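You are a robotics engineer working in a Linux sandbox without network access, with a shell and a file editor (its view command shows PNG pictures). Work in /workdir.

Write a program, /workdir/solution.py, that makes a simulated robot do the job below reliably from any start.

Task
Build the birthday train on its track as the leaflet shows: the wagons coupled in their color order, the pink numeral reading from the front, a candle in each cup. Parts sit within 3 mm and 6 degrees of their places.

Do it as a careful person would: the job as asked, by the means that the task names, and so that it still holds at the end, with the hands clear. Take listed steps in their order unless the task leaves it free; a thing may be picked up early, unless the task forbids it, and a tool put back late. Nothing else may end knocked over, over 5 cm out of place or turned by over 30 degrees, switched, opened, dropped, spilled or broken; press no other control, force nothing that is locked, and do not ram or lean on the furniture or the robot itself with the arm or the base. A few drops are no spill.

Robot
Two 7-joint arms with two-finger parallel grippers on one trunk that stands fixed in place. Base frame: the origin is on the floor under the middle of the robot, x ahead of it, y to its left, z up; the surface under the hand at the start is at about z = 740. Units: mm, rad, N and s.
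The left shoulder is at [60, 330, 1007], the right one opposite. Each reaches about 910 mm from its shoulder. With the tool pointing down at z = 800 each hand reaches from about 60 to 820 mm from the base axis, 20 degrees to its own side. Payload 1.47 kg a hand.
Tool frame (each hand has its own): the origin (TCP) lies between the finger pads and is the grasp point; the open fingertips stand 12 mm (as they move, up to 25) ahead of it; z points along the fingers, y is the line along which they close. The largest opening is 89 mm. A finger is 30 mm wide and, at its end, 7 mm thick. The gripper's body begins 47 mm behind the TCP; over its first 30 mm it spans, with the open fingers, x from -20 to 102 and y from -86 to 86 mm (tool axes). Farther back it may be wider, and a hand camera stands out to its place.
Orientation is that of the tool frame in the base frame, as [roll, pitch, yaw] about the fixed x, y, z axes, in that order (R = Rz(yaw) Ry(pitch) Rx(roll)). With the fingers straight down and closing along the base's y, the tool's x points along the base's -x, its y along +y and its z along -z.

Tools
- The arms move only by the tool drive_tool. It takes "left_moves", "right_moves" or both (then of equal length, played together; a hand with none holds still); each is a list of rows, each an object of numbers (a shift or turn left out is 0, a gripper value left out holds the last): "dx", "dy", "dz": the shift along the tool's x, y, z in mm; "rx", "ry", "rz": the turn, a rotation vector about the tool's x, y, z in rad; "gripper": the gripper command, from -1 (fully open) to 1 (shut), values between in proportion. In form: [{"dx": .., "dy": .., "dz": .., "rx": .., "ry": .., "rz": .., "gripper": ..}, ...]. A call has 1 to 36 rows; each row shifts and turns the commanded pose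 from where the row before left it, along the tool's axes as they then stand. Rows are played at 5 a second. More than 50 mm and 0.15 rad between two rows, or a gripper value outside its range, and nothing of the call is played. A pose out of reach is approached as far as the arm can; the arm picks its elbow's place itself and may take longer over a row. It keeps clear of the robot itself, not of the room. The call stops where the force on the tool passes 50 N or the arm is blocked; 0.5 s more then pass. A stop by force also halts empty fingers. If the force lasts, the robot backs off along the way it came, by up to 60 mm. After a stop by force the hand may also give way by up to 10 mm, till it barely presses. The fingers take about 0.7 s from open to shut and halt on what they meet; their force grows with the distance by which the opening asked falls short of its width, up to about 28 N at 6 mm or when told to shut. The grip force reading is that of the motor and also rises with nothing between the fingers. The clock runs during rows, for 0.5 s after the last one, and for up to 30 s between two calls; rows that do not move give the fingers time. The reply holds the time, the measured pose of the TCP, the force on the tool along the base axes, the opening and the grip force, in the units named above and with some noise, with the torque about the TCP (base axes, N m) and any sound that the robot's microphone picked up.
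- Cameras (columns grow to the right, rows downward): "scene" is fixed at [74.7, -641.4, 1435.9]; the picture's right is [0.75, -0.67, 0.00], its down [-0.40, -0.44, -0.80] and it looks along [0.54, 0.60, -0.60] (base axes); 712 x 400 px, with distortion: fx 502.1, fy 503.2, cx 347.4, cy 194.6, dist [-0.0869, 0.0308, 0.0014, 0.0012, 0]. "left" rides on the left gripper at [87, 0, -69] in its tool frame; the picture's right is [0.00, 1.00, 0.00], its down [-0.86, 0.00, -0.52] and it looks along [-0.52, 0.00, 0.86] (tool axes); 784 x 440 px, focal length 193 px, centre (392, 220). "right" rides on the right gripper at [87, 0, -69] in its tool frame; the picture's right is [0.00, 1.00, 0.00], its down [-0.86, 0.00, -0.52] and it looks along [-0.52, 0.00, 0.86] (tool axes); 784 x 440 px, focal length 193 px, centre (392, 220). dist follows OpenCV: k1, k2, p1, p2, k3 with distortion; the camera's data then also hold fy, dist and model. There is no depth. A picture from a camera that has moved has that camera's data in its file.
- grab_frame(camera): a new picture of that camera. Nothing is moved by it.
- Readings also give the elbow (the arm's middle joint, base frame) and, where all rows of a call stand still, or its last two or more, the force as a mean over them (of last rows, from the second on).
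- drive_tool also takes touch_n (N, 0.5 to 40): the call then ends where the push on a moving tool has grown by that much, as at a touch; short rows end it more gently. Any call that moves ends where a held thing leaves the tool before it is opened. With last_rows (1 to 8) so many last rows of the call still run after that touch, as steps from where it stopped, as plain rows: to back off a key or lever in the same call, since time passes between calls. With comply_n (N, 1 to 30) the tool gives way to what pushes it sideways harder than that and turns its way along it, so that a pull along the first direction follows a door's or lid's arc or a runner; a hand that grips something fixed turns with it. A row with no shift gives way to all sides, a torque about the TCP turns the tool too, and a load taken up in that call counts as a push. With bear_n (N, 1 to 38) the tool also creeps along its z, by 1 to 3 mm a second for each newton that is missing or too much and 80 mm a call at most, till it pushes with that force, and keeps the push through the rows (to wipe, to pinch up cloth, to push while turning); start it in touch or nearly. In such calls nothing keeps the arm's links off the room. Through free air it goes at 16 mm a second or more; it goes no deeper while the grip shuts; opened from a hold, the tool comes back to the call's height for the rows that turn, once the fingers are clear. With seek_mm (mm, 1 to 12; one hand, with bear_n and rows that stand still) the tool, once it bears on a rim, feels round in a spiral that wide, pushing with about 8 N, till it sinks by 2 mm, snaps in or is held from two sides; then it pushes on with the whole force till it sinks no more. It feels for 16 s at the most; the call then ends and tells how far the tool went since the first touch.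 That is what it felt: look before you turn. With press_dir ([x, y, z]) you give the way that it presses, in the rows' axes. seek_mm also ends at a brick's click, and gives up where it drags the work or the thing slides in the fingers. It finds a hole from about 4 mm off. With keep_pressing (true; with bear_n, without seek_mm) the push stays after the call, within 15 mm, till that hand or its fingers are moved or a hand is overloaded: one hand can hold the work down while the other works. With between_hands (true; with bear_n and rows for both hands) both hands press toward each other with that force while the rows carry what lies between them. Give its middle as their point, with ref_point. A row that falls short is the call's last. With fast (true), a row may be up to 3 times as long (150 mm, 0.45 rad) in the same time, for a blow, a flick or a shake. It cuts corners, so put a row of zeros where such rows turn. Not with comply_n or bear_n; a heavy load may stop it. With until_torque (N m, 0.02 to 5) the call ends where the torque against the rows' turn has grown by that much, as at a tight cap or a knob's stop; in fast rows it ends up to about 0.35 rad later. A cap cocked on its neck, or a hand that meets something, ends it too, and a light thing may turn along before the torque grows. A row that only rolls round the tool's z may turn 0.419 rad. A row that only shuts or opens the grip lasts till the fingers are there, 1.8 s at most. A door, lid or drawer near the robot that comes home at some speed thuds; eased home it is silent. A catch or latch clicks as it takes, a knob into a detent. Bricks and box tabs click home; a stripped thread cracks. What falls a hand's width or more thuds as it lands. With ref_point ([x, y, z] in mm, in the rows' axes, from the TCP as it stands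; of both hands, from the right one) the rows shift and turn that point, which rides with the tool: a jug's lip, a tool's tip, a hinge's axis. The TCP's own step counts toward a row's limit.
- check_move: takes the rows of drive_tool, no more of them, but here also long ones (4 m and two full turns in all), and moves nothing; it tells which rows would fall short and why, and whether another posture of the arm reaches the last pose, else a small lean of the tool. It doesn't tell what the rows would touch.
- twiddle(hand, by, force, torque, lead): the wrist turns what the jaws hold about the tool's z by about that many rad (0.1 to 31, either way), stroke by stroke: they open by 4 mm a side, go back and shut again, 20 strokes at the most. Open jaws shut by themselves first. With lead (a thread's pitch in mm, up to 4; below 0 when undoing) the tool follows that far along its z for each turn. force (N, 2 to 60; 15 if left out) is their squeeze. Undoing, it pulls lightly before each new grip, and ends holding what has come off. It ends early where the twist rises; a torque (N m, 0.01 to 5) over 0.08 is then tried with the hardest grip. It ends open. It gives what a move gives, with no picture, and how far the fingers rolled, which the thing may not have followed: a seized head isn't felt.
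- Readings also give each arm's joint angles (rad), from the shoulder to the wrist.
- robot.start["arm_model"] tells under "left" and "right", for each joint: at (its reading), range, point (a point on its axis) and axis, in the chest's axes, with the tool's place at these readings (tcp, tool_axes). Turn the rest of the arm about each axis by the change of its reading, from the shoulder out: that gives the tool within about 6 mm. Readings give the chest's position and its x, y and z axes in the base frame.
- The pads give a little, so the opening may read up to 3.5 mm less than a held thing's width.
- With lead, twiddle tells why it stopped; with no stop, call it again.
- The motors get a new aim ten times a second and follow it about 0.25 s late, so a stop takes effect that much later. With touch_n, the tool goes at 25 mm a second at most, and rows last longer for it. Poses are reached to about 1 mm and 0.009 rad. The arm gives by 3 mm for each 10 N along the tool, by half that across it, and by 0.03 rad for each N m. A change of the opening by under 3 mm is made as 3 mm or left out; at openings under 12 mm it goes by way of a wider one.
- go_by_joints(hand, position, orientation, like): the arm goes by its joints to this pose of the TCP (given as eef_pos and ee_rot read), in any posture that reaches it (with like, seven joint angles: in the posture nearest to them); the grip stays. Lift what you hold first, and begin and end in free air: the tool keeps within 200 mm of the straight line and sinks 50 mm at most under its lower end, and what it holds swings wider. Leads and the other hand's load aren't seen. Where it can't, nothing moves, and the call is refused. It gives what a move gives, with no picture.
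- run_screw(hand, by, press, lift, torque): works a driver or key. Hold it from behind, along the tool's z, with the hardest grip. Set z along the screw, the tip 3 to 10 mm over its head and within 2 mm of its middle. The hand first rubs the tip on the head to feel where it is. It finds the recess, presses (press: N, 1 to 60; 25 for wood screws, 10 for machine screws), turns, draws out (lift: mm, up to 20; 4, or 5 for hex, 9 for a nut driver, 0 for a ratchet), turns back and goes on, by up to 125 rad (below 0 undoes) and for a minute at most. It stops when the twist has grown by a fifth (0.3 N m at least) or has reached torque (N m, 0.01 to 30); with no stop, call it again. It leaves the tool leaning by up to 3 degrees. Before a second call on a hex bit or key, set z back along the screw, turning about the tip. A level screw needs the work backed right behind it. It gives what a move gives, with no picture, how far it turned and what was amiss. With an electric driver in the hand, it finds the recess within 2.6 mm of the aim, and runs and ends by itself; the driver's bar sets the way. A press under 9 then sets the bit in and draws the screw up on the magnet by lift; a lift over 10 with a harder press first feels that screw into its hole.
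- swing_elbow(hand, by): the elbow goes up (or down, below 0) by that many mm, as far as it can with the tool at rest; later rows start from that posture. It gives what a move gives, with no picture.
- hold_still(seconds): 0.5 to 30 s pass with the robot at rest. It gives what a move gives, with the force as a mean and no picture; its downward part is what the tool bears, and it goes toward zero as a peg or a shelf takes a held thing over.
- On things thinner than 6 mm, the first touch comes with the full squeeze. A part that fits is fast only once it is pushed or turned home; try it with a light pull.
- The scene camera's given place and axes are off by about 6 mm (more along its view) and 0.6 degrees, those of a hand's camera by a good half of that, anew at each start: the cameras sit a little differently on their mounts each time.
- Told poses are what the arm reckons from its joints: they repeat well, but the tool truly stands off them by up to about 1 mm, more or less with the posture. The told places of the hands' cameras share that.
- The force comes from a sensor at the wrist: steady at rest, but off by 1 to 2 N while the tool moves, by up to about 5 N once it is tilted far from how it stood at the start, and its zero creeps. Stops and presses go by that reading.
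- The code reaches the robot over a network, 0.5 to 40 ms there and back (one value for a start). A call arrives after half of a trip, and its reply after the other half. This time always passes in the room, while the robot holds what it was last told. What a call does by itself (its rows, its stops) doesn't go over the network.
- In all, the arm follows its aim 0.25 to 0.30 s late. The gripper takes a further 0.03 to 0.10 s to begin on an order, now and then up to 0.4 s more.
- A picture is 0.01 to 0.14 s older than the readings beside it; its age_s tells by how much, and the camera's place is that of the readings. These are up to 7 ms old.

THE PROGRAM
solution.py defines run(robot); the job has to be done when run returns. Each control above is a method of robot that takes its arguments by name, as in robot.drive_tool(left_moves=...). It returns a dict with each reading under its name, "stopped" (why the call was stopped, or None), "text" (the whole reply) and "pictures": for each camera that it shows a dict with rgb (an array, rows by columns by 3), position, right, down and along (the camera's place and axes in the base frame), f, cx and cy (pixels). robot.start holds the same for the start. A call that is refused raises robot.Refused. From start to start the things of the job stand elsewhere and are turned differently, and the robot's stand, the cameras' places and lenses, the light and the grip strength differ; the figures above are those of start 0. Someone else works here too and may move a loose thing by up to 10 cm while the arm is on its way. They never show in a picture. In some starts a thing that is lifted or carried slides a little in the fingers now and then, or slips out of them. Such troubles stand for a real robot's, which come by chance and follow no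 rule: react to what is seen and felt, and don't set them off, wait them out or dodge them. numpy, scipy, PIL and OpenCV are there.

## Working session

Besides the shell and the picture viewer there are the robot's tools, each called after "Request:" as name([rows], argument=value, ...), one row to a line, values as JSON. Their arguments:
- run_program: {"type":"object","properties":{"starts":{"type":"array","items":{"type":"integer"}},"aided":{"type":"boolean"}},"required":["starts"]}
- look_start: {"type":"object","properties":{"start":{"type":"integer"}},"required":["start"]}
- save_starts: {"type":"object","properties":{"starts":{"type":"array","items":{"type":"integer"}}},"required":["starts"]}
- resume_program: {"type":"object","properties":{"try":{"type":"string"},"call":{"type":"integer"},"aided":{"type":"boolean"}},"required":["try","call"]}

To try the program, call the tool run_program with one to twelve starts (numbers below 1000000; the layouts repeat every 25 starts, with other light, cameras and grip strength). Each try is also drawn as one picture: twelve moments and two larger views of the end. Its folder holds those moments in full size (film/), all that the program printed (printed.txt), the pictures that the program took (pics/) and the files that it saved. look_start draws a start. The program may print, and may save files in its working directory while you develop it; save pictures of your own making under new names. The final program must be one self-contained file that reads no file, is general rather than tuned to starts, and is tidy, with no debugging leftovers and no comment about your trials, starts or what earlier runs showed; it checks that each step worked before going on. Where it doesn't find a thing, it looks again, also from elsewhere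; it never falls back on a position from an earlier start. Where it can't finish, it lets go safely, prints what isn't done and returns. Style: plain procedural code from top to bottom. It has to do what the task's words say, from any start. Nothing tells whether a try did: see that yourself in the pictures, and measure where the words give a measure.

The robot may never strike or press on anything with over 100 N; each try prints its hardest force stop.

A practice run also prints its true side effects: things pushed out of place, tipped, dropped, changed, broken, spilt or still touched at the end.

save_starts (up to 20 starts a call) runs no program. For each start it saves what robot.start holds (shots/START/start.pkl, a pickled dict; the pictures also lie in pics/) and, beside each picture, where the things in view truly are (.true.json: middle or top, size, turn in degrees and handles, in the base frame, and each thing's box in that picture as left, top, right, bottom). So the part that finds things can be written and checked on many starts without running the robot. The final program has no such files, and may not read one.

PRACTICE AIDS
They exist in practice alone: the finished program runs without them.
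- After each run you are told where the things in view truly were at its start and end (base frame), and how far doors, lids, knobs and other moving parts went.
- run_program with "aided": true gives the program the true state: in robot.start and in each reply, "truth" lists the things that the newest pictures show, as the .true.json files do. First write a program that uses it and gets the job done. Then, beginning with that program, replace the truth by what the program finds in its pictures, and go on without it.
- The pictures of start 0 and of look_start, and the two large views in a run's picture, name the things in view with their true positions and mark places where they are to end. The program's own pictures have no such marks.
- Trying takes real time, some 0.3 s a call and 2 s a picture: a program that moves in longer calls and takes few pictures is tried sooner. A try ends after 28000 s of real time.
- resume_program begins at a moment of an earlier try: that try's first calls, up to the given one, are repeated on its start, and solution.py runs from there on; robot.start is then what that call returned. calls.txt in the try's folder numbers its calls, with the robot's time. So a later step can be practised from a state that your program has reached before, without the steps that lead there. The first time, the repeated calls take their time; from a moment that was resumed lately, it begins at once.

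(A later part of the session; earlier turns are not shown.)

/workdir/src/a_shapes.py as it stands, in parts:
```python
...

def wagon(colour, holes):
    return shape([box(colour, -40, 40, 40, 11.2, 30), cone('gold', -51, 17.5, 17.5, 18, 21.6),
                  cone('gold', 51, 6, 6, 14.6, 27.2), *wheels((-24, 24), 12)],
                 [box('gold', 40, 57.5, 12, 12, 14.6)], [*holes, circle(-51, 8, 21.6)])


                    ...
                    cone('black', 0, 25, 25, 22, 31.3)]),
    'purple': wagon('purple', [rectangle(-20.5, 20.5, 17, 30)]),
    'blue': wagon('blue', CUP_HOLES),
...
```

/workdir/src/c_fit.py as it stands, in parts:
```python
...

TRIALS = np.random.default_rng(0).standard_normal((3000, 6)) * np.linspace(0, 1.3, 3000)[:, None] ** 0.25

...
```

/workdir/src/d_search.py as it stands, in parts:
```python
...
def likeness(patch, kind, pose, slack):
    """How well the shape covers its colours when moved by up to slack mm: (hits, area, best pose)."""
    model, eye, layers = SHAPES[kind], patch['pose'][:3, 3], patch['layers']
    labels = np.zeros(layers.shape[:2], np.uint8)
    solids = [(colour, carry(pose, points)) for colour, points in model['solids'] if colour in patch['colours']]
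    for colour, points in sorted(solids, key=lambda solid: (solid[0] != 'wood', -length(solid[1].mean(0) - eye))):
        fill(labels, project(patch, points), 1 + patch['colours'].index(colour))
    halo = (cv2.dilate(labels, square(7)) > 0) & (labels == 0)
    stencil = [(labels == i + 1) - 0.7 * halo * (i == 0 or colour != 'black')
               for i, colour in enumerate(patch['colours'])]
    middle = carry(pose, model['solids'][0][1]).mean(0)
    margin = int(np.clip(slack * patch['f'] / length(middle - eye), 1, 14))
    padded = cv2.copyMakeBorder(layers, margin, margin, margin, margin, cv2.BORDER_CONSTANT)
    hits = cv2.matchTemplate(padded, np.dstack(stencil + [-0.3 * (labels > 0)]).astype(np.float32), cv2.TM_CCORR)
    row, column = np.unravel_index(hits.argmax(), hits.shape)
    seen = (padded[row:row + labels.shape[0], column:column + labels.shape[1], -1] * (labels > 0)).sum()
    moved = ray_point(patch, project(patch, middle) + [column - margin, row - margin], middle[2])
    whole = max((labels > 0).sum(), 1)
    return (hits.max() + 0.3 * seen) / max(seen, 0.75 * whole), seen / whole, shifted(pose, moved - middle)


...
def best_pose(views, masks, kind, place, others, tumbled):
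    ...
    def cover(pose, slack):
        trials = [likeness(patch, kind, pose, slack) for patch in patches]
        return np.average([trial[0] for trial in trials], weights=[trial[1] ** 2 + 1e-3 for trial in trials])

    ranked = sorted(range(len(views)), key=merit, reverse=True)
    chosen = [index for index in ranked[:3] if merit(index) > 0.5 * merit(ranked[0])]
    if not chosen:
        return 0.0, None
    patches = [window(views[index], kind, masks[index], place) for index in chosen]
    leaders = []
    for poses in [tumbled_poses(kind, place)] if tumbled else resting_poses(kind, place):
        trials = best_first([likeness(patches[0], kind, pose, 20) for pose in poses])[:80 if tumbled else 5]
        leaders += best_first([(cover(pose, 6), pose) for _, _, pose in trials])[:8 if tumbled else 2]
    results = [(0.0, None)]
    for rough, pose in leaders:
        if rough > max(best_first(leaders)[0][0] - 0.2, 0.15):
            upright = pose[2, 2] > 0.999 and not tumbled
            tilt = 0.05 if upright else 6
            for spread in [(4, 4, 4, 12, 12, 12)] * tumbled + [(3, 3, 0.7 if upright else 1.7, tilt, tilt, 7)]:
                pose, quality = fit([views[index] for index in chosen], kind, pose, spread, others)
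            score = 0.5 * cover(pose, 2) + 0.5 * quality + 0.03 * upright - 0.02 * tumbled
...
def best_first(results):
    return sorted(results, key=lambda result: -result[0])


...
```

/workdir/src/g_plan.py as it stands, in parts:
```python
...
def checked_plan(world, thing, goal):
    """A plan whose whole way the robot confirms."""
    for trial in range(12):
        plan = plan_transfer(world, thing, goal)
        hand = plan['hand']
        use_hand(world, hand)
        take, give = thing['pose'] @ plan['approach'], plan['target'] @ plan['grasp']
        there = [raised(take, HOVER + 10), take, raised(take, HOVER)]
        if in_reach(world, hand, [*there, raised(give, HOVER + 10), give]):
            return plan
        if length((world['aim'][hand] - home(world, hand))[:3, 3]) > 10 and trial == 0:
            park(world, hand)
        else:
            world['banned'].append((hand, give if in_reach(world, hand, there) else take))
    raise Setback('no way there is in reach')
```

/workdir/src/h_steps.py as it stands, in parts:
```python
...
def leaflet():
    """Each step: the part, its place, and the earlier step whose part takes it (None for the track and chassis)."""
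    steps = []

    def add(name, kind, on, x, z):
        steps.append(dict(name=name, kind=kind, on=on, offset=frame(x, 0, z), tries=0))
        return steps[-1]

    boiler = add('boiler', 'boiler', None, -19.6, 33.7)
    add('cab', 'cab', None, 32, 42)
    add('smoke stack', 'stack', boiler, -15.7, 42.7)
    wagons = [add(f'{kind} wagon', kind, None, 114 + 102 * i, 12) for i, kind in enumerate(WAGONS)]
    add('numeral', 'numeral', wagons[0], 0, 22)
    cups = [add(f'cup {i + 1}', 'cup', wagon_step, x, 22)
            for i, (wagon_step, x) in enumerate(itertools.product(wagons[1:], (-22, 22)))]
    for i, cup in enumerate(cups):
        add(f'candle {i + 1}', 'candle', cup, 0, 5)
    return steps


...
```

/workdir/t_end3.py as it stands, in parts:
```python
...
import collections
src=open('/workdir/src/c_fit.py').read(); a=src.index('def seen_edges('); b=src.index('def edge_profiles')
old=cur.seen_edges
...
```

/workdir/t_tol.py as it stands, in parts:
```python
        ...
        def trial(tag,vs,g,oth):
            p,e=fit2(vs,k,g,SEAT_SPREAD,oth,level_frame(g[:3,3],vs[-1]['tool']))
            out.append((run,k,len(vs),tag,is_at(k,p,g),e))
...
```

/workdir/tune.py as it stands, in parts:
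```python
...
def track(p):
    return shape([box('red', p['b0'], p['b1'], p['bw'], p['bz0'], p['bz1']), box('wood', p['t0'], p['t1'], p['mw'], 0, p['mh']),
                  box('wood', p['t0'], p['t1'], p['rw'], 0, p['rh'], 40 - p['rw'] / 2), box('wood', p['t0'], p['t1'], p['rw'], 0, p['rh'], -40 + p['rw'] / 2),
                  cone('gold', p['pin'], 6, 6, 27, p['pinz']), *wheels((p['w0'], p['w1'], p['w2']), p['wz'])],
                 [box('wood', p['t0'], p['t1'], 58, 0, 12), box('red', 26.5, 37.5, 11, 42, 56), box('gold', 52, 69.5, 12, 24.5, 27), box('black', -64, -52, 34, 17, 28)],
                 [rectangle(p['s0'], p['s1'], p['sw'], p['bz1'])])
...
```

```bash
cd /workdir && python3 - <<'E'
import re,glob
def sub(p,*pairs):
    s=open(p).read()
    for a,b in pairs:
        assert a in s,(p,a)
        s=s.replace(a,b)
    open(p,'w').write(s)
sub('src/a_shapes.py',("def wagon(colour","def wagon_shape(colour"),(": wagon('",": wagon_shape('"))
sub('src/c_fit.py',("TRIALS = np","# A fixed table of random numbers, for sampling poses.\nRANDOM = np"),("TRIALS","RANDOM"))
sub('src/d_search.py',("TRIALS","RANDOM"),
    ("trials = [likeness","matches = [likeness"),
    ("[trial[0] for trial in trials], weights=[trial[1] ** 2 + 1e-3 for trial in trials]","[match[0] for match in matches], weights=[match[1] ** 2 + 1e-3 for match in matches]"),
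    ("trials = best_first(","shortlist = best_first("),("for _, _, pose in trials]","for _, _, pose in shortlist]"),
    ("(hits, area, best pose)","(score, share seen, best pose)"))
sub('src/g_plan.py',("for trial in range(12)","for count in range(12)"),("and trial == 0","and count == 0"))
sub('src/h_steps.py',("for i, (wagon_step, x) in","for i, (wagon, x) in"),("'cup', wagon_step, x","'cup', wagon, x"))
E
./mk.sh final && python3 lint.py && awk 'length>120' solution.py | wc -l && python3 -c "import solution; print('imports')" && cp solution.py final_v1.py && tail -22 solution.py
```

```text
1762 solution.py
unused top-level run
1412 # Where to try when it doesn't go in: along and across the camera's line of sight.
1646 print(f"{step['name']}: it may have left its place")
1705 print(f"{step['name']}: {setback}")
1757 print('The train is built.')
1759 print('Giving up:', trouble)
1760 print('Not done:', ', '.join([step['name'] for step in open_steps(world)] + ['the last check']))
0
imports
    if things_of(world, 'track')[0]['pose'] is None:
        raise Impasse('the track is nowhere to be seen')


def stand_clear(world):
    """Takes both hands well above the table."""
    park(world, 'left')
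    attempt(travel, world, 'right', hand_pose(420, -80, TABLE + 300, 0, 30))


def run(robot):
    world = new_world(robot)
    try:
        begin(world)
        build(world)
        finish(world)
        print('The train is built.')
    except (Impasse, Setback, robot.Refused) as trouble:
        print('Giving up:', trouble)
        print('Not done:', ', '.join([step['name'] for step in open_steps(world)] + ['the last check']))
        recover(world)
    stand_clear(world)
```

Request:
run_program(starts=[1000,1002,1005,1008,1014,1017,1018,1019,1020,1021,1023,1024])

```text
start 1000: the program ran to its end; ended at 575 s after 350 calls; force stops 0; side effects: none; picture: runs/027_start1000/film.png
truly, at the start (base frame, mm): train track middle [528.0, 102.0, 768.0], turned -90.0 degrees; engine boiler middle [616.0, 468.0, 767.0], turned -146.0 degrees; smoke stack middle [481.0, 456.0, 755.0], turned -81.0 degrees; engine cab middle [387.0, 248.0, 763.0], turned -161.0 degrees; purple wagon middle [669.0, 193.0, 755.0], turned 96.0 degrees; blue wagon middle [751.0, 407.0, 755.0], turned -85.0 degrees; orange wagon middle [755.0, 257.0, 755.0], turned -88.0 degrees; number four middle [612.0, -371.0, 772.0], turned 24.0 degrees; candle cup middle [732.0, -25.0, 750.0], turned -101.0 degrees; birthday candle middle [753.0, -105.0, 781.0], turned -110.0 degrees; candle cup middle [671.0, -6.0, 750.0], turned -74.0 degrees; birthday candle middle [737.0, -152.0, 781.0], turned -110.0 degrees; candle cup middle [609.0, -205.0, 750.0], turned -95.0 degrees; birthday candle middle [720.0, -199.0, 781.0], turned -110.0 degrees; candle cup middle [547.0, -270.0, 750.0], turned -71.0 degrees; birthday candle middle [703.0, -247.0, 781.0], turned -110.0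 degrees
truly, at the end (base frame, mm): train track middle [528.0, 102.0, 768.0], turned -90.0 degrees; engine boiler middle [528.0, 289.0, 801.0], turned -90.0 degrees; smoke stack middle [528.0, 302.0, 832.0], turned 98.0 degrees; engine cab middle [528.0, 235.0, 805.0], turned 180.0 degrees; purple wagon middle [528.0, 152.0, 767.0], turned -90.0 degrees; blue wagon middle [529.0, 51.0, 767.0], turned -90.0 degrees; orange wagon middle [529.0, -52.0, 767.0], turned -90.0 degrees; number four middle [529.0, 151.0, 806.0], turned -90.0 degrees; candle cup middle [529.0, -75.0, 784.0], turned -69.0 degrees; birthday candle middle [528.0, 72.0, 814.0], turned -14.0 degrees; candle cup middle [528.0, 72.0, 784.0], turned 85.0 degrees; birthday candle middle [528.0, 29.0, 814.0], turned 29.0 degrees; candle cup middle [528.0, 29.0, 784.0], turned 70.0 degrees; birthday candle middle [528.0, -31.0, 814.0], turned 135.0 degrees; candle cup middle [528.0, -31.0, 784.0], turned 112.0 degrees; birthday candle middle [529.0, -75.0, 814.0], turned 120.0 degrees
cup 2: it was moved
The train is built.

start 1002: the program ran to its end; ended at 503 s after 317 calls; force stops 0; side effects: none; picture: runs/027_start1002/film.png
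truly, at the start (base frame, mm): train track middle [485.0, 108.0, 768.0], turned -92.0 degrees; engine boiler middle [584.0, 419.0, 767.0], turned -93.0 degrees; smoke stack middle [642.0, 533.0, 755.0], turned 38.0 degrees; engine cab middle [359.0, 302.0, 763.0], turned 159.0 degrees; purple wagon middle [640.0, 290.0, 755.0], turned -87.0 degrees; blue wagon middle [711.0, 446.0, 755.0], turned -86.0 degrees; orange wagon middle [731.0, 248.0, 755.0], turned -88.0 degrees; number four middle [643.0, 190.0, 772.0], turned -108.0 degrees; candle cup middle [615.0, -18.0, 750.0], turned -124.0 degrees; birthday candle middle [682.0, -78.0, 781.0], turned -89.0 degrees; candle cup middle [571.0, -153.0, 750.0], turned -151.0 degrees; birthday candle middle [683.0, -128.0, 781.0], turned -89.0 degrees; candle cup middle [564.0, -239.0, 750.0], turned 87.0 degrees; birthday candle middle [684.0, -178.0, 781.0], turned -89.0 degrees; candle cup middle [600.0, -309.0, 750.0], turned -75.0 degrees; birthday candle middle [685.0, -228.0, 781.0], turned -89.0 degrees
truly, at the end (base frame, mm): train track middle [485.0, 108.0, 768.0], turned -92.0 degrees; engine boiler middle [492.0, 294.0, 801.0], turned -92.0 degrees; smoke stack middle [493.0, 308.0, 832.0], turned -100.0 degrees; engine cab middle [490.0, 240.0, 805.0], turned 88.0 degrees; purple wagon middle [487.0, 158.0, 767.0], turned -92.0 degrees; blue wagon middle [484.0, 57.0, 767.0], turned -92.0 degrees; orange wagon middle [480.0, -46.0, 767.0], turned -92.0 degrees; number four middle [487.0, 158.0, 806.0], turned -92.0 degrees; candle cup middle [485.0, 79.0, 784.0], turned 144.0 degrees; birthday candle middle [484.0, 79.0, 814.0], turned 147.0 degrees; candle cup middle [482.0, 35.0, 784.0], turned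 37.0 degrees; birthday candle middle [482.0, 35.0, 814.0], turned 149.0 degrees; candle cup middle [480.0, -24.0, 784.0], turned -21.0 degrees; birthday candle middle [480.0, -24.0, 814.0], turned 162.0 degrees; candle cup middle [479.0, -68.0, 784.0], turned -113.0 degrees; birthday candle middle [479.0, -68.0, 814.0], turned 163.0 degrees
blue wagon: it slipped out of the fingers
The train is built.

start 1005: the program ran to its end; ended at 527 s after 321 calls; force stops 0; side effects: none; picture: runs/027_start1005/film.png
truly, at the start (base frame, mm): train track middle [460.0, -76.0, 768.0], turned -178.0 degrees; engine boiler middle [725.0, 215.0, 767.0], turned 4.0 degrees; smoke stack middle [409.0, 56.0, 755.0], turned 88.0 degrees; engine cab middle [475.0, 206.0, 763.0], turned 10.0 degrees; purple wagon middle [652.0, 111.0, 755.0], turned -76.0 degrees; blue wagon middle [743.0, 318.0, 755.0], turned -146.0 degrees; orange wagon middle [745.0, 121.0, 755.0], turned -92.0 degrees; number four middle [433.0, -446.0, 772.0], turned -73.0 degrees; candle cup middle [505.0, -246.0, 750.0], turned -109.0 degrees; birthday candle middle [711.0, -165.0, 781.0], turned -86.0 degrees; candle cup middle [548.0, -323.0, 750.0], turned -59.0 degrees; birthday candle middle [714.0, -215.0, 781.0], turned -86.0 degrees; candle cup middle [608.0, -279.0, 750.0], turned -41.0 degrees; birthday candle middle [718.0, -265.0, 781.0], turned -86.0 degrees; candle cup middle [746.0, -406.0, 750.0], turned -115.0 degrees; birthday candle middle [721.0, -314.0, 781.0], turned -86.0 degrees
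truly, at the end (base frame, mm): train track middle [460.0, -76.0, 768.0], turned -178.0 degrees; engine boiler middle [646.0, -71.0, 801.0], turned -178.0 degrees; smoke stack middle [660.0, -71.0, 832.0], turned 63.0 degrees; engine cab middle [592.0, -72.0, 805.0], turned 92.0 degrees; purple wagon middle [512.0, -75.0, 767.0], turned -179.0 degrees; blue wagon middle [409.0, -77.0, 767.0], turned -179.0 degrees; orange wagon middle [306.0, -79.0, 767.0], turned -178.0 degrees; number four middle [511.0, -75.0, 806.0], turned -179.0 degrees; candle cup middle [430.0, -76.0, 784.0], turned 106.0 degrees; birthday candle middle [430.0, -76.0, 814.0], turned 121.0 degrees; candle cup middle [386.0, -77.0, 784.0], turned -95.0 degrees; birthday candle middle [386.0, -77.0, 814.0], turned -58.0 degrees; candle cup middle [327.0, -78.0, 784.0], turned 127.0 degrees; birthday candle middle [327.0, -77.0, 814.0], turned -119.0 degrees; candle cup middle [284.0, -79.0, 784.0], turned 174.0 degrees; birthday candle middle [284.0, -79.0, 814.0], turned -177.0 degrees
The train is built.

start 1008: the program ran to its end; ended at 521 s after 318 calls; force stops 0; side effects: none; picture: runs/027_start1008/film.png
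truly, at the start (base frame, mm): train track middle [462.0, 115.0, 768.0], turned -89.0 degrees; engine boiler middle [529.0, 553.0, 767.0], turned -76.0 degrees; smoke stack middle [341.0, 367.0, 755.0], turned -114.0 degrees; engine cab middle [677.0, 269.0, 763.0], turned 176.0 degrees; purple wagon middle [577.0, 165.0, 755.0], turned -73.0 degrees; blue wagon middle [765.0, 521.0, 755.0], turned -73.0 degrees; orange wagon middle [745.0, 262.0, 755.0], turned -88.0 degrees; number four middle [863.0, -160.0, 772.0], turned -42.0 degrees; candle cup middle [694.0, -22.0, 750.0], turned -124.0 degrees; birthday candle middle [733.0, -88.0, 781.0], turned -90.0 degrees; candle cup middle [541.0, -196.0, 750.0], turned 18.0 degrees; birthday candle middle [734.0, -138.0, 781.0], turned -90.0 degrees; candle cup middle [551.0, -250.0, 750.0], turned -58.0 degrees; birthday candle middle [734.0, -188.0, 781.0], turned -90.0 degrees; candle cup middle [623.0, -284.0, 750.0], turned -7.0 degrees; birthday candle middle [734.0, -238.0, 781.0], turned -90.0 degrees
truly, at the end (base frame, mm): train track middle [462.0, 115.0, 768.0], turned -89.0 degrees; engine boiler middle [460.0, 301.0, 801.0], turned -89.0 degrees; smoke stack middle [459.0, 314.0, 832.0], turned 67.0 degrees; engine cab middle [460.0, 248.0, 805.0], turned 1.0 degrees; purple wagon middle [462.0, 166.0, 767.0], turned -89.0 degrees; blue wagon middle [463.0, 65.0, 767.0], turned -89.0 degrees; orange wagon middle [465.0, -38.0, 767.0], turned -89.0 degrees; number four middle [461.0, 166.0, 806.0], turned -89.0 degrees; candle cup middle [464.0, 87.0, 784.0], turned 164.0 degrees; birthday candle middle [464.0, 87.0, 814.0], turned -29.0 degrees; candle cup middle [464.0, 42.0, 784.0], turned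 -131.0 degrees; birthday candle middle [464.0, 41.0, 814.0], turned 46.0 degrees; candle cup middle [465.0, -17.0, 784.0], turned -160.0 degrees; birthday candle middle [465.0, -17.0, 814.0], turned 32.0 degrees; candle cup middle [465.0, -60.0, 784.0], turned -7.0 degrees; birthday candle middle [465.0, -60.0, 814.0], turned -180.0 degrees
cab: it is no longer there
The train is built.

start 1014: the program ran to its end; ended at 674 s after 439 calls; force stops 0; side effects: none; picture: runs/027_start1014/film.png
truly, at the start (base frame, mm): train track middle [516.0, 76.0, 768.0], turned -90.0 degrees; engine boiler middle [403.0, 261.0, 767.0], turned -44.0 degrees; smoke stack middle [729.0, 291.0, 755.0], turned 140.0 degrees; engine cab middle [518.0, 413.0, 763.0], turned -87.0 degrees; purple wagon middle [659.0, 219.0, 755.0], turned -83.0 degrees; blue wagon middle [671.0, 415.0, 755.0], turned 137.0 degrees; orange wagon middle [744.0, 195.0, 755.0], turned -87.0 degrees; number four middle [654.0, -47.0, 772.0], turned 84.0 degrees; candle cup middle [685.0, 48.0, 750.0], turned -76.0 degrees; birthday candle middle [678.0, -115.0, 781.0], turned -84.0 degrees; candle cup middle [607.0, -3.0, 750.0], turned -126.0 degrees; birthday candle middle [683.0, -165.0, 781.0], turned -84.0 degrees; candle cup middle [604.0, -131.0, 750.0], turned -76.0 degrees; birthday candle middle [688.0, -214.0, 781.0], turned -84.0 degrees; candle cup middle [568.0, -277.0, 750.0], turned -76.0 degrees; birthday candle middle [693.0, -264.0, 781.0], turned -84.0 degrees
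truly, at the end (base frame, mm): train track middle [516.0, 77.0, 768.0], turned -90.0 degrees; engine boiler middle [515.0, 262.0, 801.0], turned -90.0 degrees; smoke stack middle [515.0, 275.0, 832.0], turned 124.0 degrees; engine cab middle [515.0, 209.0, 805.0], turned 91.0 degrees; purple wagon middle [516.0, 127.0, 767.0], turned -89.0 degrees; blue wagon middle [517.0, 26.0, 767.0], turned -90.0 degrees; orange wagon middle [517.0, -77.0, 767.0], turned -90.0 degrees; number four middle [515.0, 126.0, 806.0], turned -89.0 degrees; candle cup middle [517.0, -55.0, 784.0], turned -91.0 degrees; birthday candle middle [516.0, 49.0, 814.0], turned 106.0 degrees; candle cup middle [516.0, 48.0, 784.0], turned 68.0 degrees; birthday candle middle [517.0, 4.0, 814.0], turned -74.0 degrees; candle cup middle [517.0, 4.0, 784.0], turned 134.0 degrees; birthday candle middle [517.0, -55.0, 814.0], turned -90.0 degrees; candle cup middle [517.0, -99.0, 784.0], turned 180.0 degrees; birthday candle middle [517.0, -99.0, 814.0], turned -89.0 degrees
numeral: it does not go in
The train is built.

start 1017: the program ran to its end; ended at 524 s after 326 calls; force stops 0; side effects: none; picture: runs/027_start1017/film.png
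truly, at the start (base frame, mm): train track middle [492.0, -13.0, 768.0], turned -81.0 degrees; engine boiler middle [444.0, 292.0, 767.0], turned 89.0 degrees; smoke stack middle [596.0, 302.0, 755.0], turned 29.0 degrees; engine cab middle [585.0, 472.0, 763.0], turned 177.0 degrees; purple wagon middle [686.0, 71.0, 755.0], turned -122.0 degrees; blue wagon middle [712.0, 392.0, 755.0], turned 20.0 degrees; orange wagon middle [752.0, 239.0, 755.0], turned -95.0 degrees; number four middle [362.0, -248.0, 772.0], turned -34.0 degrees; candle cup middle [672.0, -142.0, 750.0], turned -103.0 degrees; birthday candle middle [752.0, -234.0, 781.0], turned -112.0 degrees; candle cup middle [565.0, -292.0, 750.0], turned -130.0 degrees; birthday candle middle [733.0, -280.0, 781.0], turned -112.0 degrees; candle cup middle [618.0, -186.0, 750.0], turned -96.0 degrees; birthday candle middle [714.0, -326.0, 781.0], turned -112.0 degrees; candle cup middle [603.0, -421.0, 750.0], turned -127.0 degrees; birthday candle middle [695.0, -372.0, 781.0], turned -112.0 degrees
truly, at the end (base frame, mm): train track middle [492.0, -13.0, 768.0], turned -81.0 degrees; engine boiler middle [465.0, 170.0, 801.0], turned -81.0 degrees; smoke stack middle [463.0, 183.0, 832.0], turned -53.0 degrees; engine cab middle [473.0, 117.0, 805.0], turned 8.0 degrees; purple wagon middle [485.0, 37.0, 767.0], turned -82.0 degrees; blue wagon middle [500.0, -65.0, 767.0], turned -82.0 degrees; orange wagon middle [515.0, -166.0, 767.0], turned -81.0 degrees; number four middle [486.0, 36.0, 806.0], turned -82.0 degrees; candle cup middle [503.0, -88.0, 784.0], turned 54.0 degrees; birthday candle middle [497.0, -45.0, 814.0], turned 39.0 degrees; candle cup middle [512.0, -144.0, 784.0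], turned 134.0 degrees; birthday candle middle [503.0, -88.0, 814.0], turned 158.0 degrees; candle cup middle [497.0, -44.0, 784.0], turned 177.0 degrees; birthday candle middle [512.0, -144.0, 814.0], turned -96.0 degrees; candle cup middle [518.0, -188.0, 784.0], turned 76.0 degrees; birthday candle middle [518.0, -188.0, 814.0], turned 159.0 degrees
The train is built.

start 1018: the program ran to its end; ended at 778 s after 438 calls; force stops 0; side effects: none; picture: runs/027_start1018/film.png
truly, at the start (base frame, mm): train track middle [496.0, 66.0, 768.0], turned -86.0 degrees; engine boiler middle [625.0, 318.0, 767.0], turned -124.0 degrees; smoke stack middle [651.0, 390.0, 755.0], turned 48.0 degrees; engine cab middle [465.0, 386.0, 763.0], turned 17.0 degrees; purple wagon middle [628.0, 148.0, 755.0], turned -116.0 degrees; blue wagon middle [765.0, 334.0, 755.0], turned -101.0 degrees; orange wagon middle [752.0, 123.0, 755.0], turned -95.0 degrees; number four middle [761.0, -363.0, 772.0], turned -102.0 degrees; candle cup middle [606.0, -152.0, 750.0], turned -63.0 degrees; birthday candle middle [746.0, -137.0, 781.0], turned -100.0 degrees; candle cup middle [615.0, -203.0, 750.0], turned -62.0 degrees; birthday candle middle [737.0, -186.0, 781.0], turned -100.0 degrees; candle cup middle [582.0, -302.0, 750.0], turned -150.0 degrees; birthday candle middle [728.0, -235.0, 781.0], turned -100.0 degrees; candle cup middle [548.0, -253.0, 750.0], turned -67.0 degrees; birthday candle middle [719.0, -284.0, 781.0], turned -100.0 degrees
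truly, at the end (base frame, mm): train track middle [496.0, 66.0, 768.0], turned -86.0 degrees; engine boiler middle [483.0, 252.0, 801.0], turned -86.0 degrees; smoke stack middle [482.0, 266.0, 832.0], turned -112.0 degrees; engine cab middle [487.0, 198.0, 805.0], turned 4.0 degrees; purple wagon middle [493.0, 117.0, 767.0], turned -86.0 degrees; blue wagon middle [500.0, 15.0, 767.0], turned -87.0 degrees; orange wagon middle [507.0, -88.0, 767.0], turned -85.0 degrees; number four middle [493.0, 116.0, 806.0], turned -86.0 degrees; candle cup middle [498.0, 36.0, 784.0], turned -19.0 degrees; birthday candle middle [499.0, 36.0, 814.0], turned 18.0 degrees; candle cup middle [501.0, -8.0, 784.0], turned 116.0 degrees; birthday candle middle [501.0, -7.0, 814.0], turned 48.0 degrees; candle cup middle [509.0, -110.0, 784.0], turned 162.0 degrees; birthday candle middle [505.0, -65.0, 814.0], turned 140.0 degrees; candle cup middle [505.0, -66.0, 784.0], turned -105.0 degrees; birthday candle middle [509.0, -110.0, 814.0], turned 95.0 degrees
cup 1: it slipped out of the fingers
The train is built.

start 1019: the program ran to its end; ended at 538 s after 333 calls; force stops 0; side effects: none; picture: runs/027_start1019/film.png
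truly, at the start (base frame, mm): train track middle [501.0, -45.0, 768.0], turned -90.0 degrees; engine boiler middle [479.0, 316.0, 767.0], turned -30.0 degrees; smoke stack middle [592.0, -27.0, 755.0], turned 177.0 degrees; engine cab middle [393.0, 187.0, 763.0], turned -137.0 degrees; purple wagon middle [649.0, 183.0, 755.0], turned -93.0 degrees; blue wagon middle [665.0, 326.0, 755.0], turned -85.0 degrees; orange wagon middle [743.0, 90.0, 755.0], turned -87.0 degrees; number four middle [612.0, -446.0, 772.0], turned -19.0 degrees; candle cup middle [631.0, -203.0, 750.0], turned -125.0 degrees; birthday candle middle [759.0, -241.0, 781.0], turned -91.0 degrees; candle cup middle [625.0, -253.0, 750.0], turned -74.0 degrees; birthday candle middle [758.0, -291.0, 781.0], turned -91.0 degrees; candle cup middle [550.0, -347.0, 750.0], turned -67.0 degrees; birthday candle middle [757.0, -341.0, 781.0], turned -91.0 degrees; candle cup middle [605.0, -389.0, 750.0], turned 67.0 degrees; birthday candle middle [756.0, -391.0, 781.0], turned -91.0 degrees
truly, at the end (base frame, mm): train track middle [501.0, -45.0, 768.0], turned -90.0 degrees; engine boiler middle [500.0, 141.0, 801.0], turned -89.0 degrees; smoke stack middle [500.0, 155.0, 832.0], turned 133.0 degrees; engine cab middle [501.0, 88.0, 805.0], turned -90.0 degrees; purple wagon middle [501.0, 6.0, 767.0], turned -90.0 degrees; blue wagon middle [502.0, -96.0, 767.0], turned -90.0 degrees; orange wagon middle [502.0, -198.0, 767.0], turned -90.0 degrees; number four middle [501.0, 5.0, 806.0], turned -90.0 degrees; candle cup middle [502.0, -74.0, 784.0], turned 130.0 degrees; birthday candle middle [502.0, -74.0, 814.0], turned 45.0 degrees; candle cup middle [502.0, -118.0, 784.0],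 turned -109.0 degrees; birthday candle middle [502.0, -118.0, 814.0], turned 45.0 degrees; candle cup middle [502.0, -177.0, 784.0], turned -126.0 degrees; birthday candle middle [502.0, -177.0, 814.0], turned 61.0 degrees; candle cup middle [503.0, -221.0, 784.0], turned 7.0 degrees; birthday candle middle [502.0, -220.0, 814.0], turned 60.0 degrees
cab: it is no longer there
The train is built.

start 1020: the program ran to its end; ended at 531 s after 321 calls; force stops 0; side effects: none; picture: runs/027_start1020/film.png
truly, at the start (base frame, mm): train track middle [535.0, 100.0, 768.0], turned -90.0 degrees; engine boiler middle [473.0, 445.0, 767.0], turned -178.0 degrees; smoke stack middle [687.0, 591.0, 755.0], turned -104.0 degrees; engine cab middle [367.0, 171.0, 763.0], turned 1.0 degrees; purple wagon middle [655.0, 330.0, 755.0], turned -108.0 degrees; blue wagon middle [771.0, 421.0, 755.0], turned -77.0 degrees; orange wagon middle [745.0, 258.0, 755.0], turned -87.0 degrees; number four middle [647.0, 58.0, 772.0], turned -37.0 degrees; candle cup middle [637.0, -82.0, 750.0], turned 69.0 degrees; birthday candle middle [712.0, -2.0, 781.0], turned -91.0 degrees; candle cup middle [493.0, -195.0, 750.0], turned -102.0 degrees; birthday candle middle [712.0, -52.0, 781.0], turned -91.0 degrees; candle cup middle [539.0, -216.0, 750.0], turned -125.0 degrees; birthday candle middle [711.0, -102.0, 781.0], turned -91.0 degrees; candle cup middle [694.0, -271.0, 750.0], turned -179.0 degrees; birthday candle middle [710.0, -152.0, 781.0], turned -91.0 degrees
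truly, at the end (base frame, mm): train track middle [535.0, 100.0, 768.0], turned -90.0 degrees; engine boiler middle [534.0, 286.0, 801.0], turned -90.0 degrees; smoke stack middle [534.0, 299.0, 832.0], turned 165.0 degrees; engine cab middle [534.0, 232.0, 805.0], turned 0.0 degrees; purple wagon middle [535.0, 151.0, 767.0], turned -90.0 degrees; blue wagon middle [535.0, 49.0, 767.0], turned -90.0 degrees; orange wagon middle [535.0, -53.0, 767.0], turned -90.0 degrees; number four middle [535.0, 150.0, 806.0], turned -90.0 degrees; candle cup middle [536.0, 70.0, 784.0], turned -144.0 degrees; birthday candle middle [536.0, 70.0, 814.0], turned -16.0 degrees; candle cup middle [535.0, 26.0, 784.0], turned -142.0 degrees; birthday candle middle [535.0, 26.0, 814.0], turned -16.0 degrees; candle cup middle [535.0, -32.0, 784.0], turned 54.0 degrees; birthday candle middle [536.0, -32.0, 814.0], turned -30.0 degrees; candle cup middle [535.0, -75.0, 784.0], turned 90.0 degrees; birthday candle middle [535.0, -76.0, 814.0], turned 165.0 degrees
boiler: it is no longer there
The train is built.

start 1021: the program ran to its end; ended at 563 s after 344 calls; force stops 0; side effects: none; picture: runs/027_start1021/film.png
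truly, at the start (base frame, mm): train track middle [541.0, 41.0, 768.0], turned -92.0 degrees; engine boiler middle [408.0, 184.0, 767.0], turned -39.0 degrees; smoke stack middle [440.0, 333.0, 755.0], turned -167.0 degrees; engine cab middle [644.0, 498.0, 763.0], turned 98.0 degrees; purple wagon middle [636.0, 89.0, 755.0], turned -90.0 degrees; blue wagon middle [619.0, 377.0, 755.0], turned -171.0 degrees; orange wagon middle [745.0, 141.0, 755.0], turned -92.0 degrees; number four middle [348.0, -209.0, 772.0], turned -174.0 degrees; candle cup middle [704.0, -99.0, 750.0], turned -72.0 degrees; birthday candle middle [773.0, -213.0, 781.0], turned -96.0 degrees; candle cup middle [630.0, -156.0, 750.0], turned -92.0 degrees; birthday candle middle [768.0, -263.0, 781.0], turned -96.0 degrees; candle cup middle [579.0, -298.0, 750.0], turned -123.0 degrees; birthday candle middle [762.0, -312.0, 781.0], turned -96.0 degrees; candle cup middle [603.0, -225.0, 750.0], turned -40.0 degrees; birthday candle middle [757.0, -362.0, 781.0], turned -96.0 degrees
truly, at the end (base frame, mm): train track middle [541.0, 41.0, 768.0], turned -92.0 degrees; engine boiler middle [546.0, 228.0, 801.0], turned -92.0 degrees; smoke stack middle [547.0, 241.0, 832.0], turned 25.0 degrees; engine cab middle [544.0, 174.0, 805.0], turned 88.0 degrees; purple wagon middle [542.0, 93.0, 767.0], turned -92.0 degrees; blue wagon middle [540.0, -8.0, 767.0], turned -92.0 degrees; orange wagon middle [536.0, -110.0, 767.0], turned -92.0 degrees; number four middle [542.0, 92.0, 806.0], turned -92.0 degrees; candle cup middle [540.0, -31.0, 784.0], turned 111.0 degrees; birthday candle middle [541.0, 12.0, 814.0], turned -16.0 degrees; candle cup middle [541.0, 13.0, 784.0], turned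 -152.0 degrees; birthday candle middle [540.0, -31.0, 814.0], turned 28.0 degrees; candle cup middle [535.0, -133.0, 784.0], turned 154.0 degrees; birthday candle middle [537.0, -90.0, 814.0], turned 29.0 degrees; candle cup middle [537.0, -89.0, 784.0], turned -131.0 degrees; birthday candle middle [535.0, -134.0, 814.0], turned 13.0 degrees
blue wagon: it slipped out of the fingers
orange wagon: it was moved
The train is built.

start 1023: the program ran to its end; ended at 485 s after 307 calls; force stops 0; side effects: none; picture: runs/027_start1023/film.png
truly, at the start (base frame, mm): train track middle [531.0, -16.0, 768.0], turned -93.0 degrees; engine boiler middle [792.0, 305.0, 767.0], turned -122.0 degrees; smoke stack middle [343.0, 178.0, 755.0], turned -162.0 degrees; engine cab middle [617.0, 324.0, 763.0], turned -124.0 degrees; purple wagon middle [655.0, 200.0, 755.0], turned -84.0 degrees; blue wagon middle [619.0, 456.0, 755.0], turned 139.0 degrees; orange wagon middle [754.0, 157.0, 755.0], turned -101.0 degrees; number four middle [676.0, -369.0, 772.0], turned -116.0 degrees; candle cup middle [609.0, -154.0, 750.0], turned -96.0 degrees; birthday candle middle [682.0, -142.0, 781.0], turned -88.0 degrees; candle cup middle [622.0, -222.0, 750.0], turned -108.0 degrees; birthday candle middle [683.0, -192.0, 781.0], turned -88.0 degrees; candle cup middle [525.0, -335.0, 750.0], turned -102.0 degrees; birthday candle middle [685.0, -242.0, 781.0], turned -88.0 degrees; candle cup middle [599.0, -282.0, 750.0], turned 154.0 degrees; birthday candle middle [687.0, -292.0, 781.0], turned -88.0 degrees
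truly, at the end (base frame, mm): train track middle [531.0, -16.0, 768.0], turned -93.0 degrees; engine boiler middle [539.0, 171.0, 801.0], turned -93.0 degrees; smoke stack middle [540.0, 184.0, 832.0], turned 134.0 degrees; engine cab middle [537.0, 117.0, 805.0], turned -93.0 degrees; purple wagon middle [533.0, 36.0, 767.0], turned -93.0 degrees; blue wagon middle [528.0, -67.0, 767.0], turned -93.0 degrees; orange wagon middle [523.0, -168.0, 767.0], turned -93.0 degrees; number four middle [533.0, 35.0, 806.0], turned -93.0 degrees; candle cup middle [529.0, -45.0, 784.0], turned -114.0 degrees; birthday candle middle [529.0, -45.0, 814.0], turned 72.0 degrees; candle cup middle [527.0, -89.0, 784.0], turned -169.0 degrees; birthday candle middle [527.0, -89.0, 814.0], turned -93.0 degrees; candle cup middle [522.0, -190.0, 784.0], turned -70.0 degrees; birthday candle middle [524.0, -146.0, 814.0], turned 87.0 degrees; candle cup middle [524.0, -146.0, 784.0], turned -179.0 degrees; birthday candle middle [522.0, -189.0, 814.0], turned -93.0 degrees
The train is built.

start 1024: the program ran to its end; ended at 537 s after 315 calls; force stops 0; side effects: none; picture: runs/027_start1024/film.png
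truly, at the start (base frame, mm): train track middle [586.0, 40.0, 768.0], turned -92.0 degrees; engine boiler middle [582.0, 474.0, 767.0], turned 84.0 degrees; smoke stack middle [531.0, 317.0, 755.0], turned -14.0 degrees; engine cab middle [447.0, 334.0, 763.0], turned -141.0 degrees; purple wagon middle [751.0, 243.0, 755.0], turned -81.0 degrees; blue wagon middle [721.0, 396.0, 755.0], turned -79.0 degrees; orange wagon middle [757.0, 95.0, 755.0], turned -123.0 degrees; number four middle [786.0, -89.0, 772.0], turned -71.0 degrees; candle cup middle [679.0, -96.0, 750.0], turned 39.0 degrees; birthday candle middle [770.0, -184.0, 781.0], turned -102.0 degrees; candle cup middle [684.0, -210.0, 750.0], turned -103.0 degrees; birthday candle middle [759.0, -233.0, 781.0], turned -102.0 degrees; candle cup middle [555.0, -224.0, 750.0], turned -114.0 degrees; birthday candle middle [749.0, -282.0, 781.0], turned -102.0 degrees; candle cup middle [564.0, -373.0, 750.0], turned -112.0 degrees; birthday candle middle [739.0, -331.0, 781.0], turned -102.0 degrees
truly, at the end (base frame, mm): train track middle [586.0, 40.0, 768.0], turned -92.0 degrees; engine boiler middle [592.0, 227.0, 801.0], turned -92.0 degrees; smoke stack middle [592.0, 240.0, 832.0], turned -135.0 degrees; engine cab middle [590.0, 172.0, 805.0], turned 89.0 degrees; purple wagon middle [587.0, 92.0, 767.0], turned -92.0 degrees; blue wagon middle [584.0, -10.0, 767.0], turned -92.0 degrees; orange wagon middle [582.0, -112.0, 767.0], turned -91.0 degrees; number four middle [588.0, 92.0, 806.0], turned -92.0 degrees; candle cup middle [585.0, 11.0, 784.0], turned -172.0 degrees; birthday candle middle [585.0, 11.0, 814.0], turned -16.0 degrees; candle cup middle [582.0, -91.0, 784.0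], turned 111.0 degrees; birthday candle middle [584.0, -34.0, 814.0], turned 29.0 degrees; candle cup middle [584.0, -34.0, 784.0], turned -176.0 degrees; birthday candle middle [582.0, -92.0, 814.0], turned 44.0 degrees; candle cup middle [581.0, -135.0, 784.0], turned 111.0 degrees; birthday candle middle [581.0, -135.0, 814.0], turned 118.0 degrees
cup 4: it is no longer there
The train is built.
```

```bash
cd /workdir && ls runs/027_start1014 runs/027_start1014/film | head -40; cat > measure.py <<'E'
"""End positions copied from the run replies: track, boiler, stack, cab, purple, blue, orange, numeral (x,y,z,yaw), then 4 cups and 4 candles (x,y)."""
import numpy as np, sys
NOM=[-186,-199.3,-132,-51,51,153,-50.2]; Z=[801,832,805,767,767,767,806]; SEAT=np.array([30,74,132,176.])
N=['boiler','stack','cab','purple','blue','orange','numeral']
def measure(s,track,parts,cups,candles):
    c=np.array(track[:2],float); P=np.array(parts,float); cups=np.array(cups,float); candles=np.array(candles,float)
    def errs(yaw):
        a=np.radians(yaw); ax=np.array([np.cos(a),np.sin(a)]); e={}
        for n,p,x,z in zip(N,P,NOM,Z): e[n]=np.linalg.norm([*(p[:2]-c-x*ax),p[2]-z])
        for n,Q in (('cup',cups),('candle',candles)):
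            Q=Q[np.argsort((Q-c)@ax)]
            for i,(q,x) in enumerate(zip(Q,SEAT)): e[f'{n}{i+1}']=np.linalg.norm(q-c-x*ax)
        return e
    yaw=min(track[2]+np.linspace(-.5,.5,21),key=lambda y: sum(errs(y)[n]**2 for n in N[:3]))   # engine fixes the yaw within its rounding
    e=errs(yaw); w=max(e,key=e.get)
    ang={n:abs((p[3]-track[2]+m/2)%m-m/2) for n,p,m in zip(N,P,[360,1e-9,90,360,360,360,360])}
    print(s,'worst %s %.1f mm; worst turn %.0f deg'%(w,e[w],max(ang.values())))
for row in eval(open(sys.argv[1]).read()): measure(*row)
E
cat > end027.txt <<'E'
[(1000,(528,102,-90),[(528,289,801,-90),(528,302,832,0),(528,235,805,180),(528,152,767,-90),(529,51,767,-90),(529,-52,767,-90),(529,151,806,-90)],[(529,-75),(528,72),(528,29),(528,-31)],[(528,72),(528,29),(528,-31),(529,-75)]),
(1002,(485,108,-92),[(492,294,801,-92),(493,308,832,0),(490,240,805,88),(487,158,767,-92),(484,57,767,-92),(480,-46,767,-92),(487,158,806,-92)],[(485,79),(482,35),(480,-24),(479,-68)],[(484,79),(482,35),(480,-24),(479,-68)]),
(1005,(460,-76,-178),[(646,-71,801,-178),(660,-71,832,0),(592,-72,805,92),(512,-75,767,-179),(409,-77,767,-179),(306,-79,767,-178),(511,-75,806,-179)],[(430,-76),(386,-77),(327,-78),(284,-79)],[(430,-76),(386,-77),(327,-77),(284,-79)]),
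(1008,(462,115,-89),[(460,301,801,-89),(459,314,832,0),(460,248,805,1),(462,166,767,-89),(463,65,767,-89),(465,-38,767,-89),(461,166,806,-89)],[(464,87),(464,42),(465,-17),(465,-60)],[(464,87),(464,41),(465,-17),(465,-60)]),
(1014,(516,77,-90),[(515,262,801,-90),(515,275,832,0),(515,209,805,91),(516,127,767,-89),(517,26,767,-90),(517,-77,767,-90),(515,126,806,-89)],[(517,-55),(516,48),(517,4),(517,-99)],[(516,49),(517,4),(517,-55),(517,-99)]),
(1017,(492,-13,-81),[(465,170,801,-81),(463,183,832,0),(473,117,805,8),(485,37,767,-82),(500,-65,767,-82),(515,-166,767,-81),(486,36,806,-82)],[(503,-88),(512,-144),(497,-44),(518,-188)],[(497,-45),(503,-88),(512,-144),(518,-188)]),
(1018,(496,66,-86),[(483,252,801,-86),(482,266,832,0),(487,198,805,4),(493,117,767,-86),(500,15,767,-87),(507,-88,767,-85),(493,116,806,-86)],[(498,36),(501,-8),(509,-110),(505,-66)],[(499,36),(501,-7),(505,-65),(509,-110)]),
(1019,(501,-45,-90),[(500,141,801,-89),(500,155,832,0),(501,88,805,-90),(501,6,767,-90),(502,-96,767,-90),(502,-198,767,-90),(501,5,806,-90)],[(502,-74),(502,-118),(502,-177),(503,-221)],[(502,-74),(502,-118),(502,-177),(502,-220)]),
(1020,(535,100,-90),[(534,286,801,-90),(534,299,832,0),(534,232,805,0),(535,151,767,-90),(535,49,767,-90),(535,-53,767,-90),(535,150,806,-90)],[(536,70),(535,26),(535,-32),(535,-75)],[(536,70),(535,26),(536,-32),(535,-76)]),
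(1021,(541,41,-92),[(546,228,801,-92),(547,241,832,0),(544,174,805,88),(542,93,767,-92),(540,-8,767,-92),(536,-110,767,-92),(542,92,806,-92)],[(540,-31),(541,13),(535,-133),(537,-89)],[(541,12),(540,-31),(537,-90),(535,-134)]),
(1023,(531,-16,-93),[(539,171,801,-93),(540,184,832,0),(537,117,805,-93),(533,36,767,-93),(528,-67,767,-93),(523,-168,767,-93),(533,35,806,-93)],[(529,-45),(527,-89),(522,-190),(524,-146)],[(529,-45),(527,-89),(524,-146),(522,-189)]),
(1024,(586,40,-92),[(592,227,801,-92),(592,240,832,0),(590,172,805,89),(587,92,767,-92),(584,-10,767,-92),(582,-112,767,-91),(588,92,806,-92)],[(585,11),(582,-91),(584,-34),(581,-135)],[(585,11),(584,-34),(582,-92),(581,-135)])]
E
python3 measure.py end027.txt
```

```text
runs/027_start1014:
calls.txt
film
film.png
pics
printed.txt
solution.py

runs/027_start1014/film:
00_0s.png
01_27s.png
02_71s.png
03_99s.png
04_124s.png
05_159s.png
06_219s.png
07_275s.png
08_343s.png
09_427s.png
10_561s.png
11_674s.png
1000 worst numeral 1.6 mm; worst turn 0 deg
1002 worst cup1 1.5 mm; worst turn 0 deg
1005 worst candle3 2.8 mm; worst turn 1 deg
1008 worst cup1 2.6 mm; worst turn 0 deg
1014 worst candle1 2.0 mm; worst turn 1 deg
1017 worst candle1 2.4 mm; worst turn 1 deg
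1018 worst orange 1.4 mm; worst turn 1 deg
1019 worst cup1 1.3 mm; worst turn 1 deg
1020 worst cup4 1.4 mm; worst turn 0 deg
1021 worst cup4 2.3 mm; worst turn 0 deg
1023 worst candle4 3.1 mm; worst turn 0 deg
1024 worst numeral 1.9 mm; worst turn 1 deg
```

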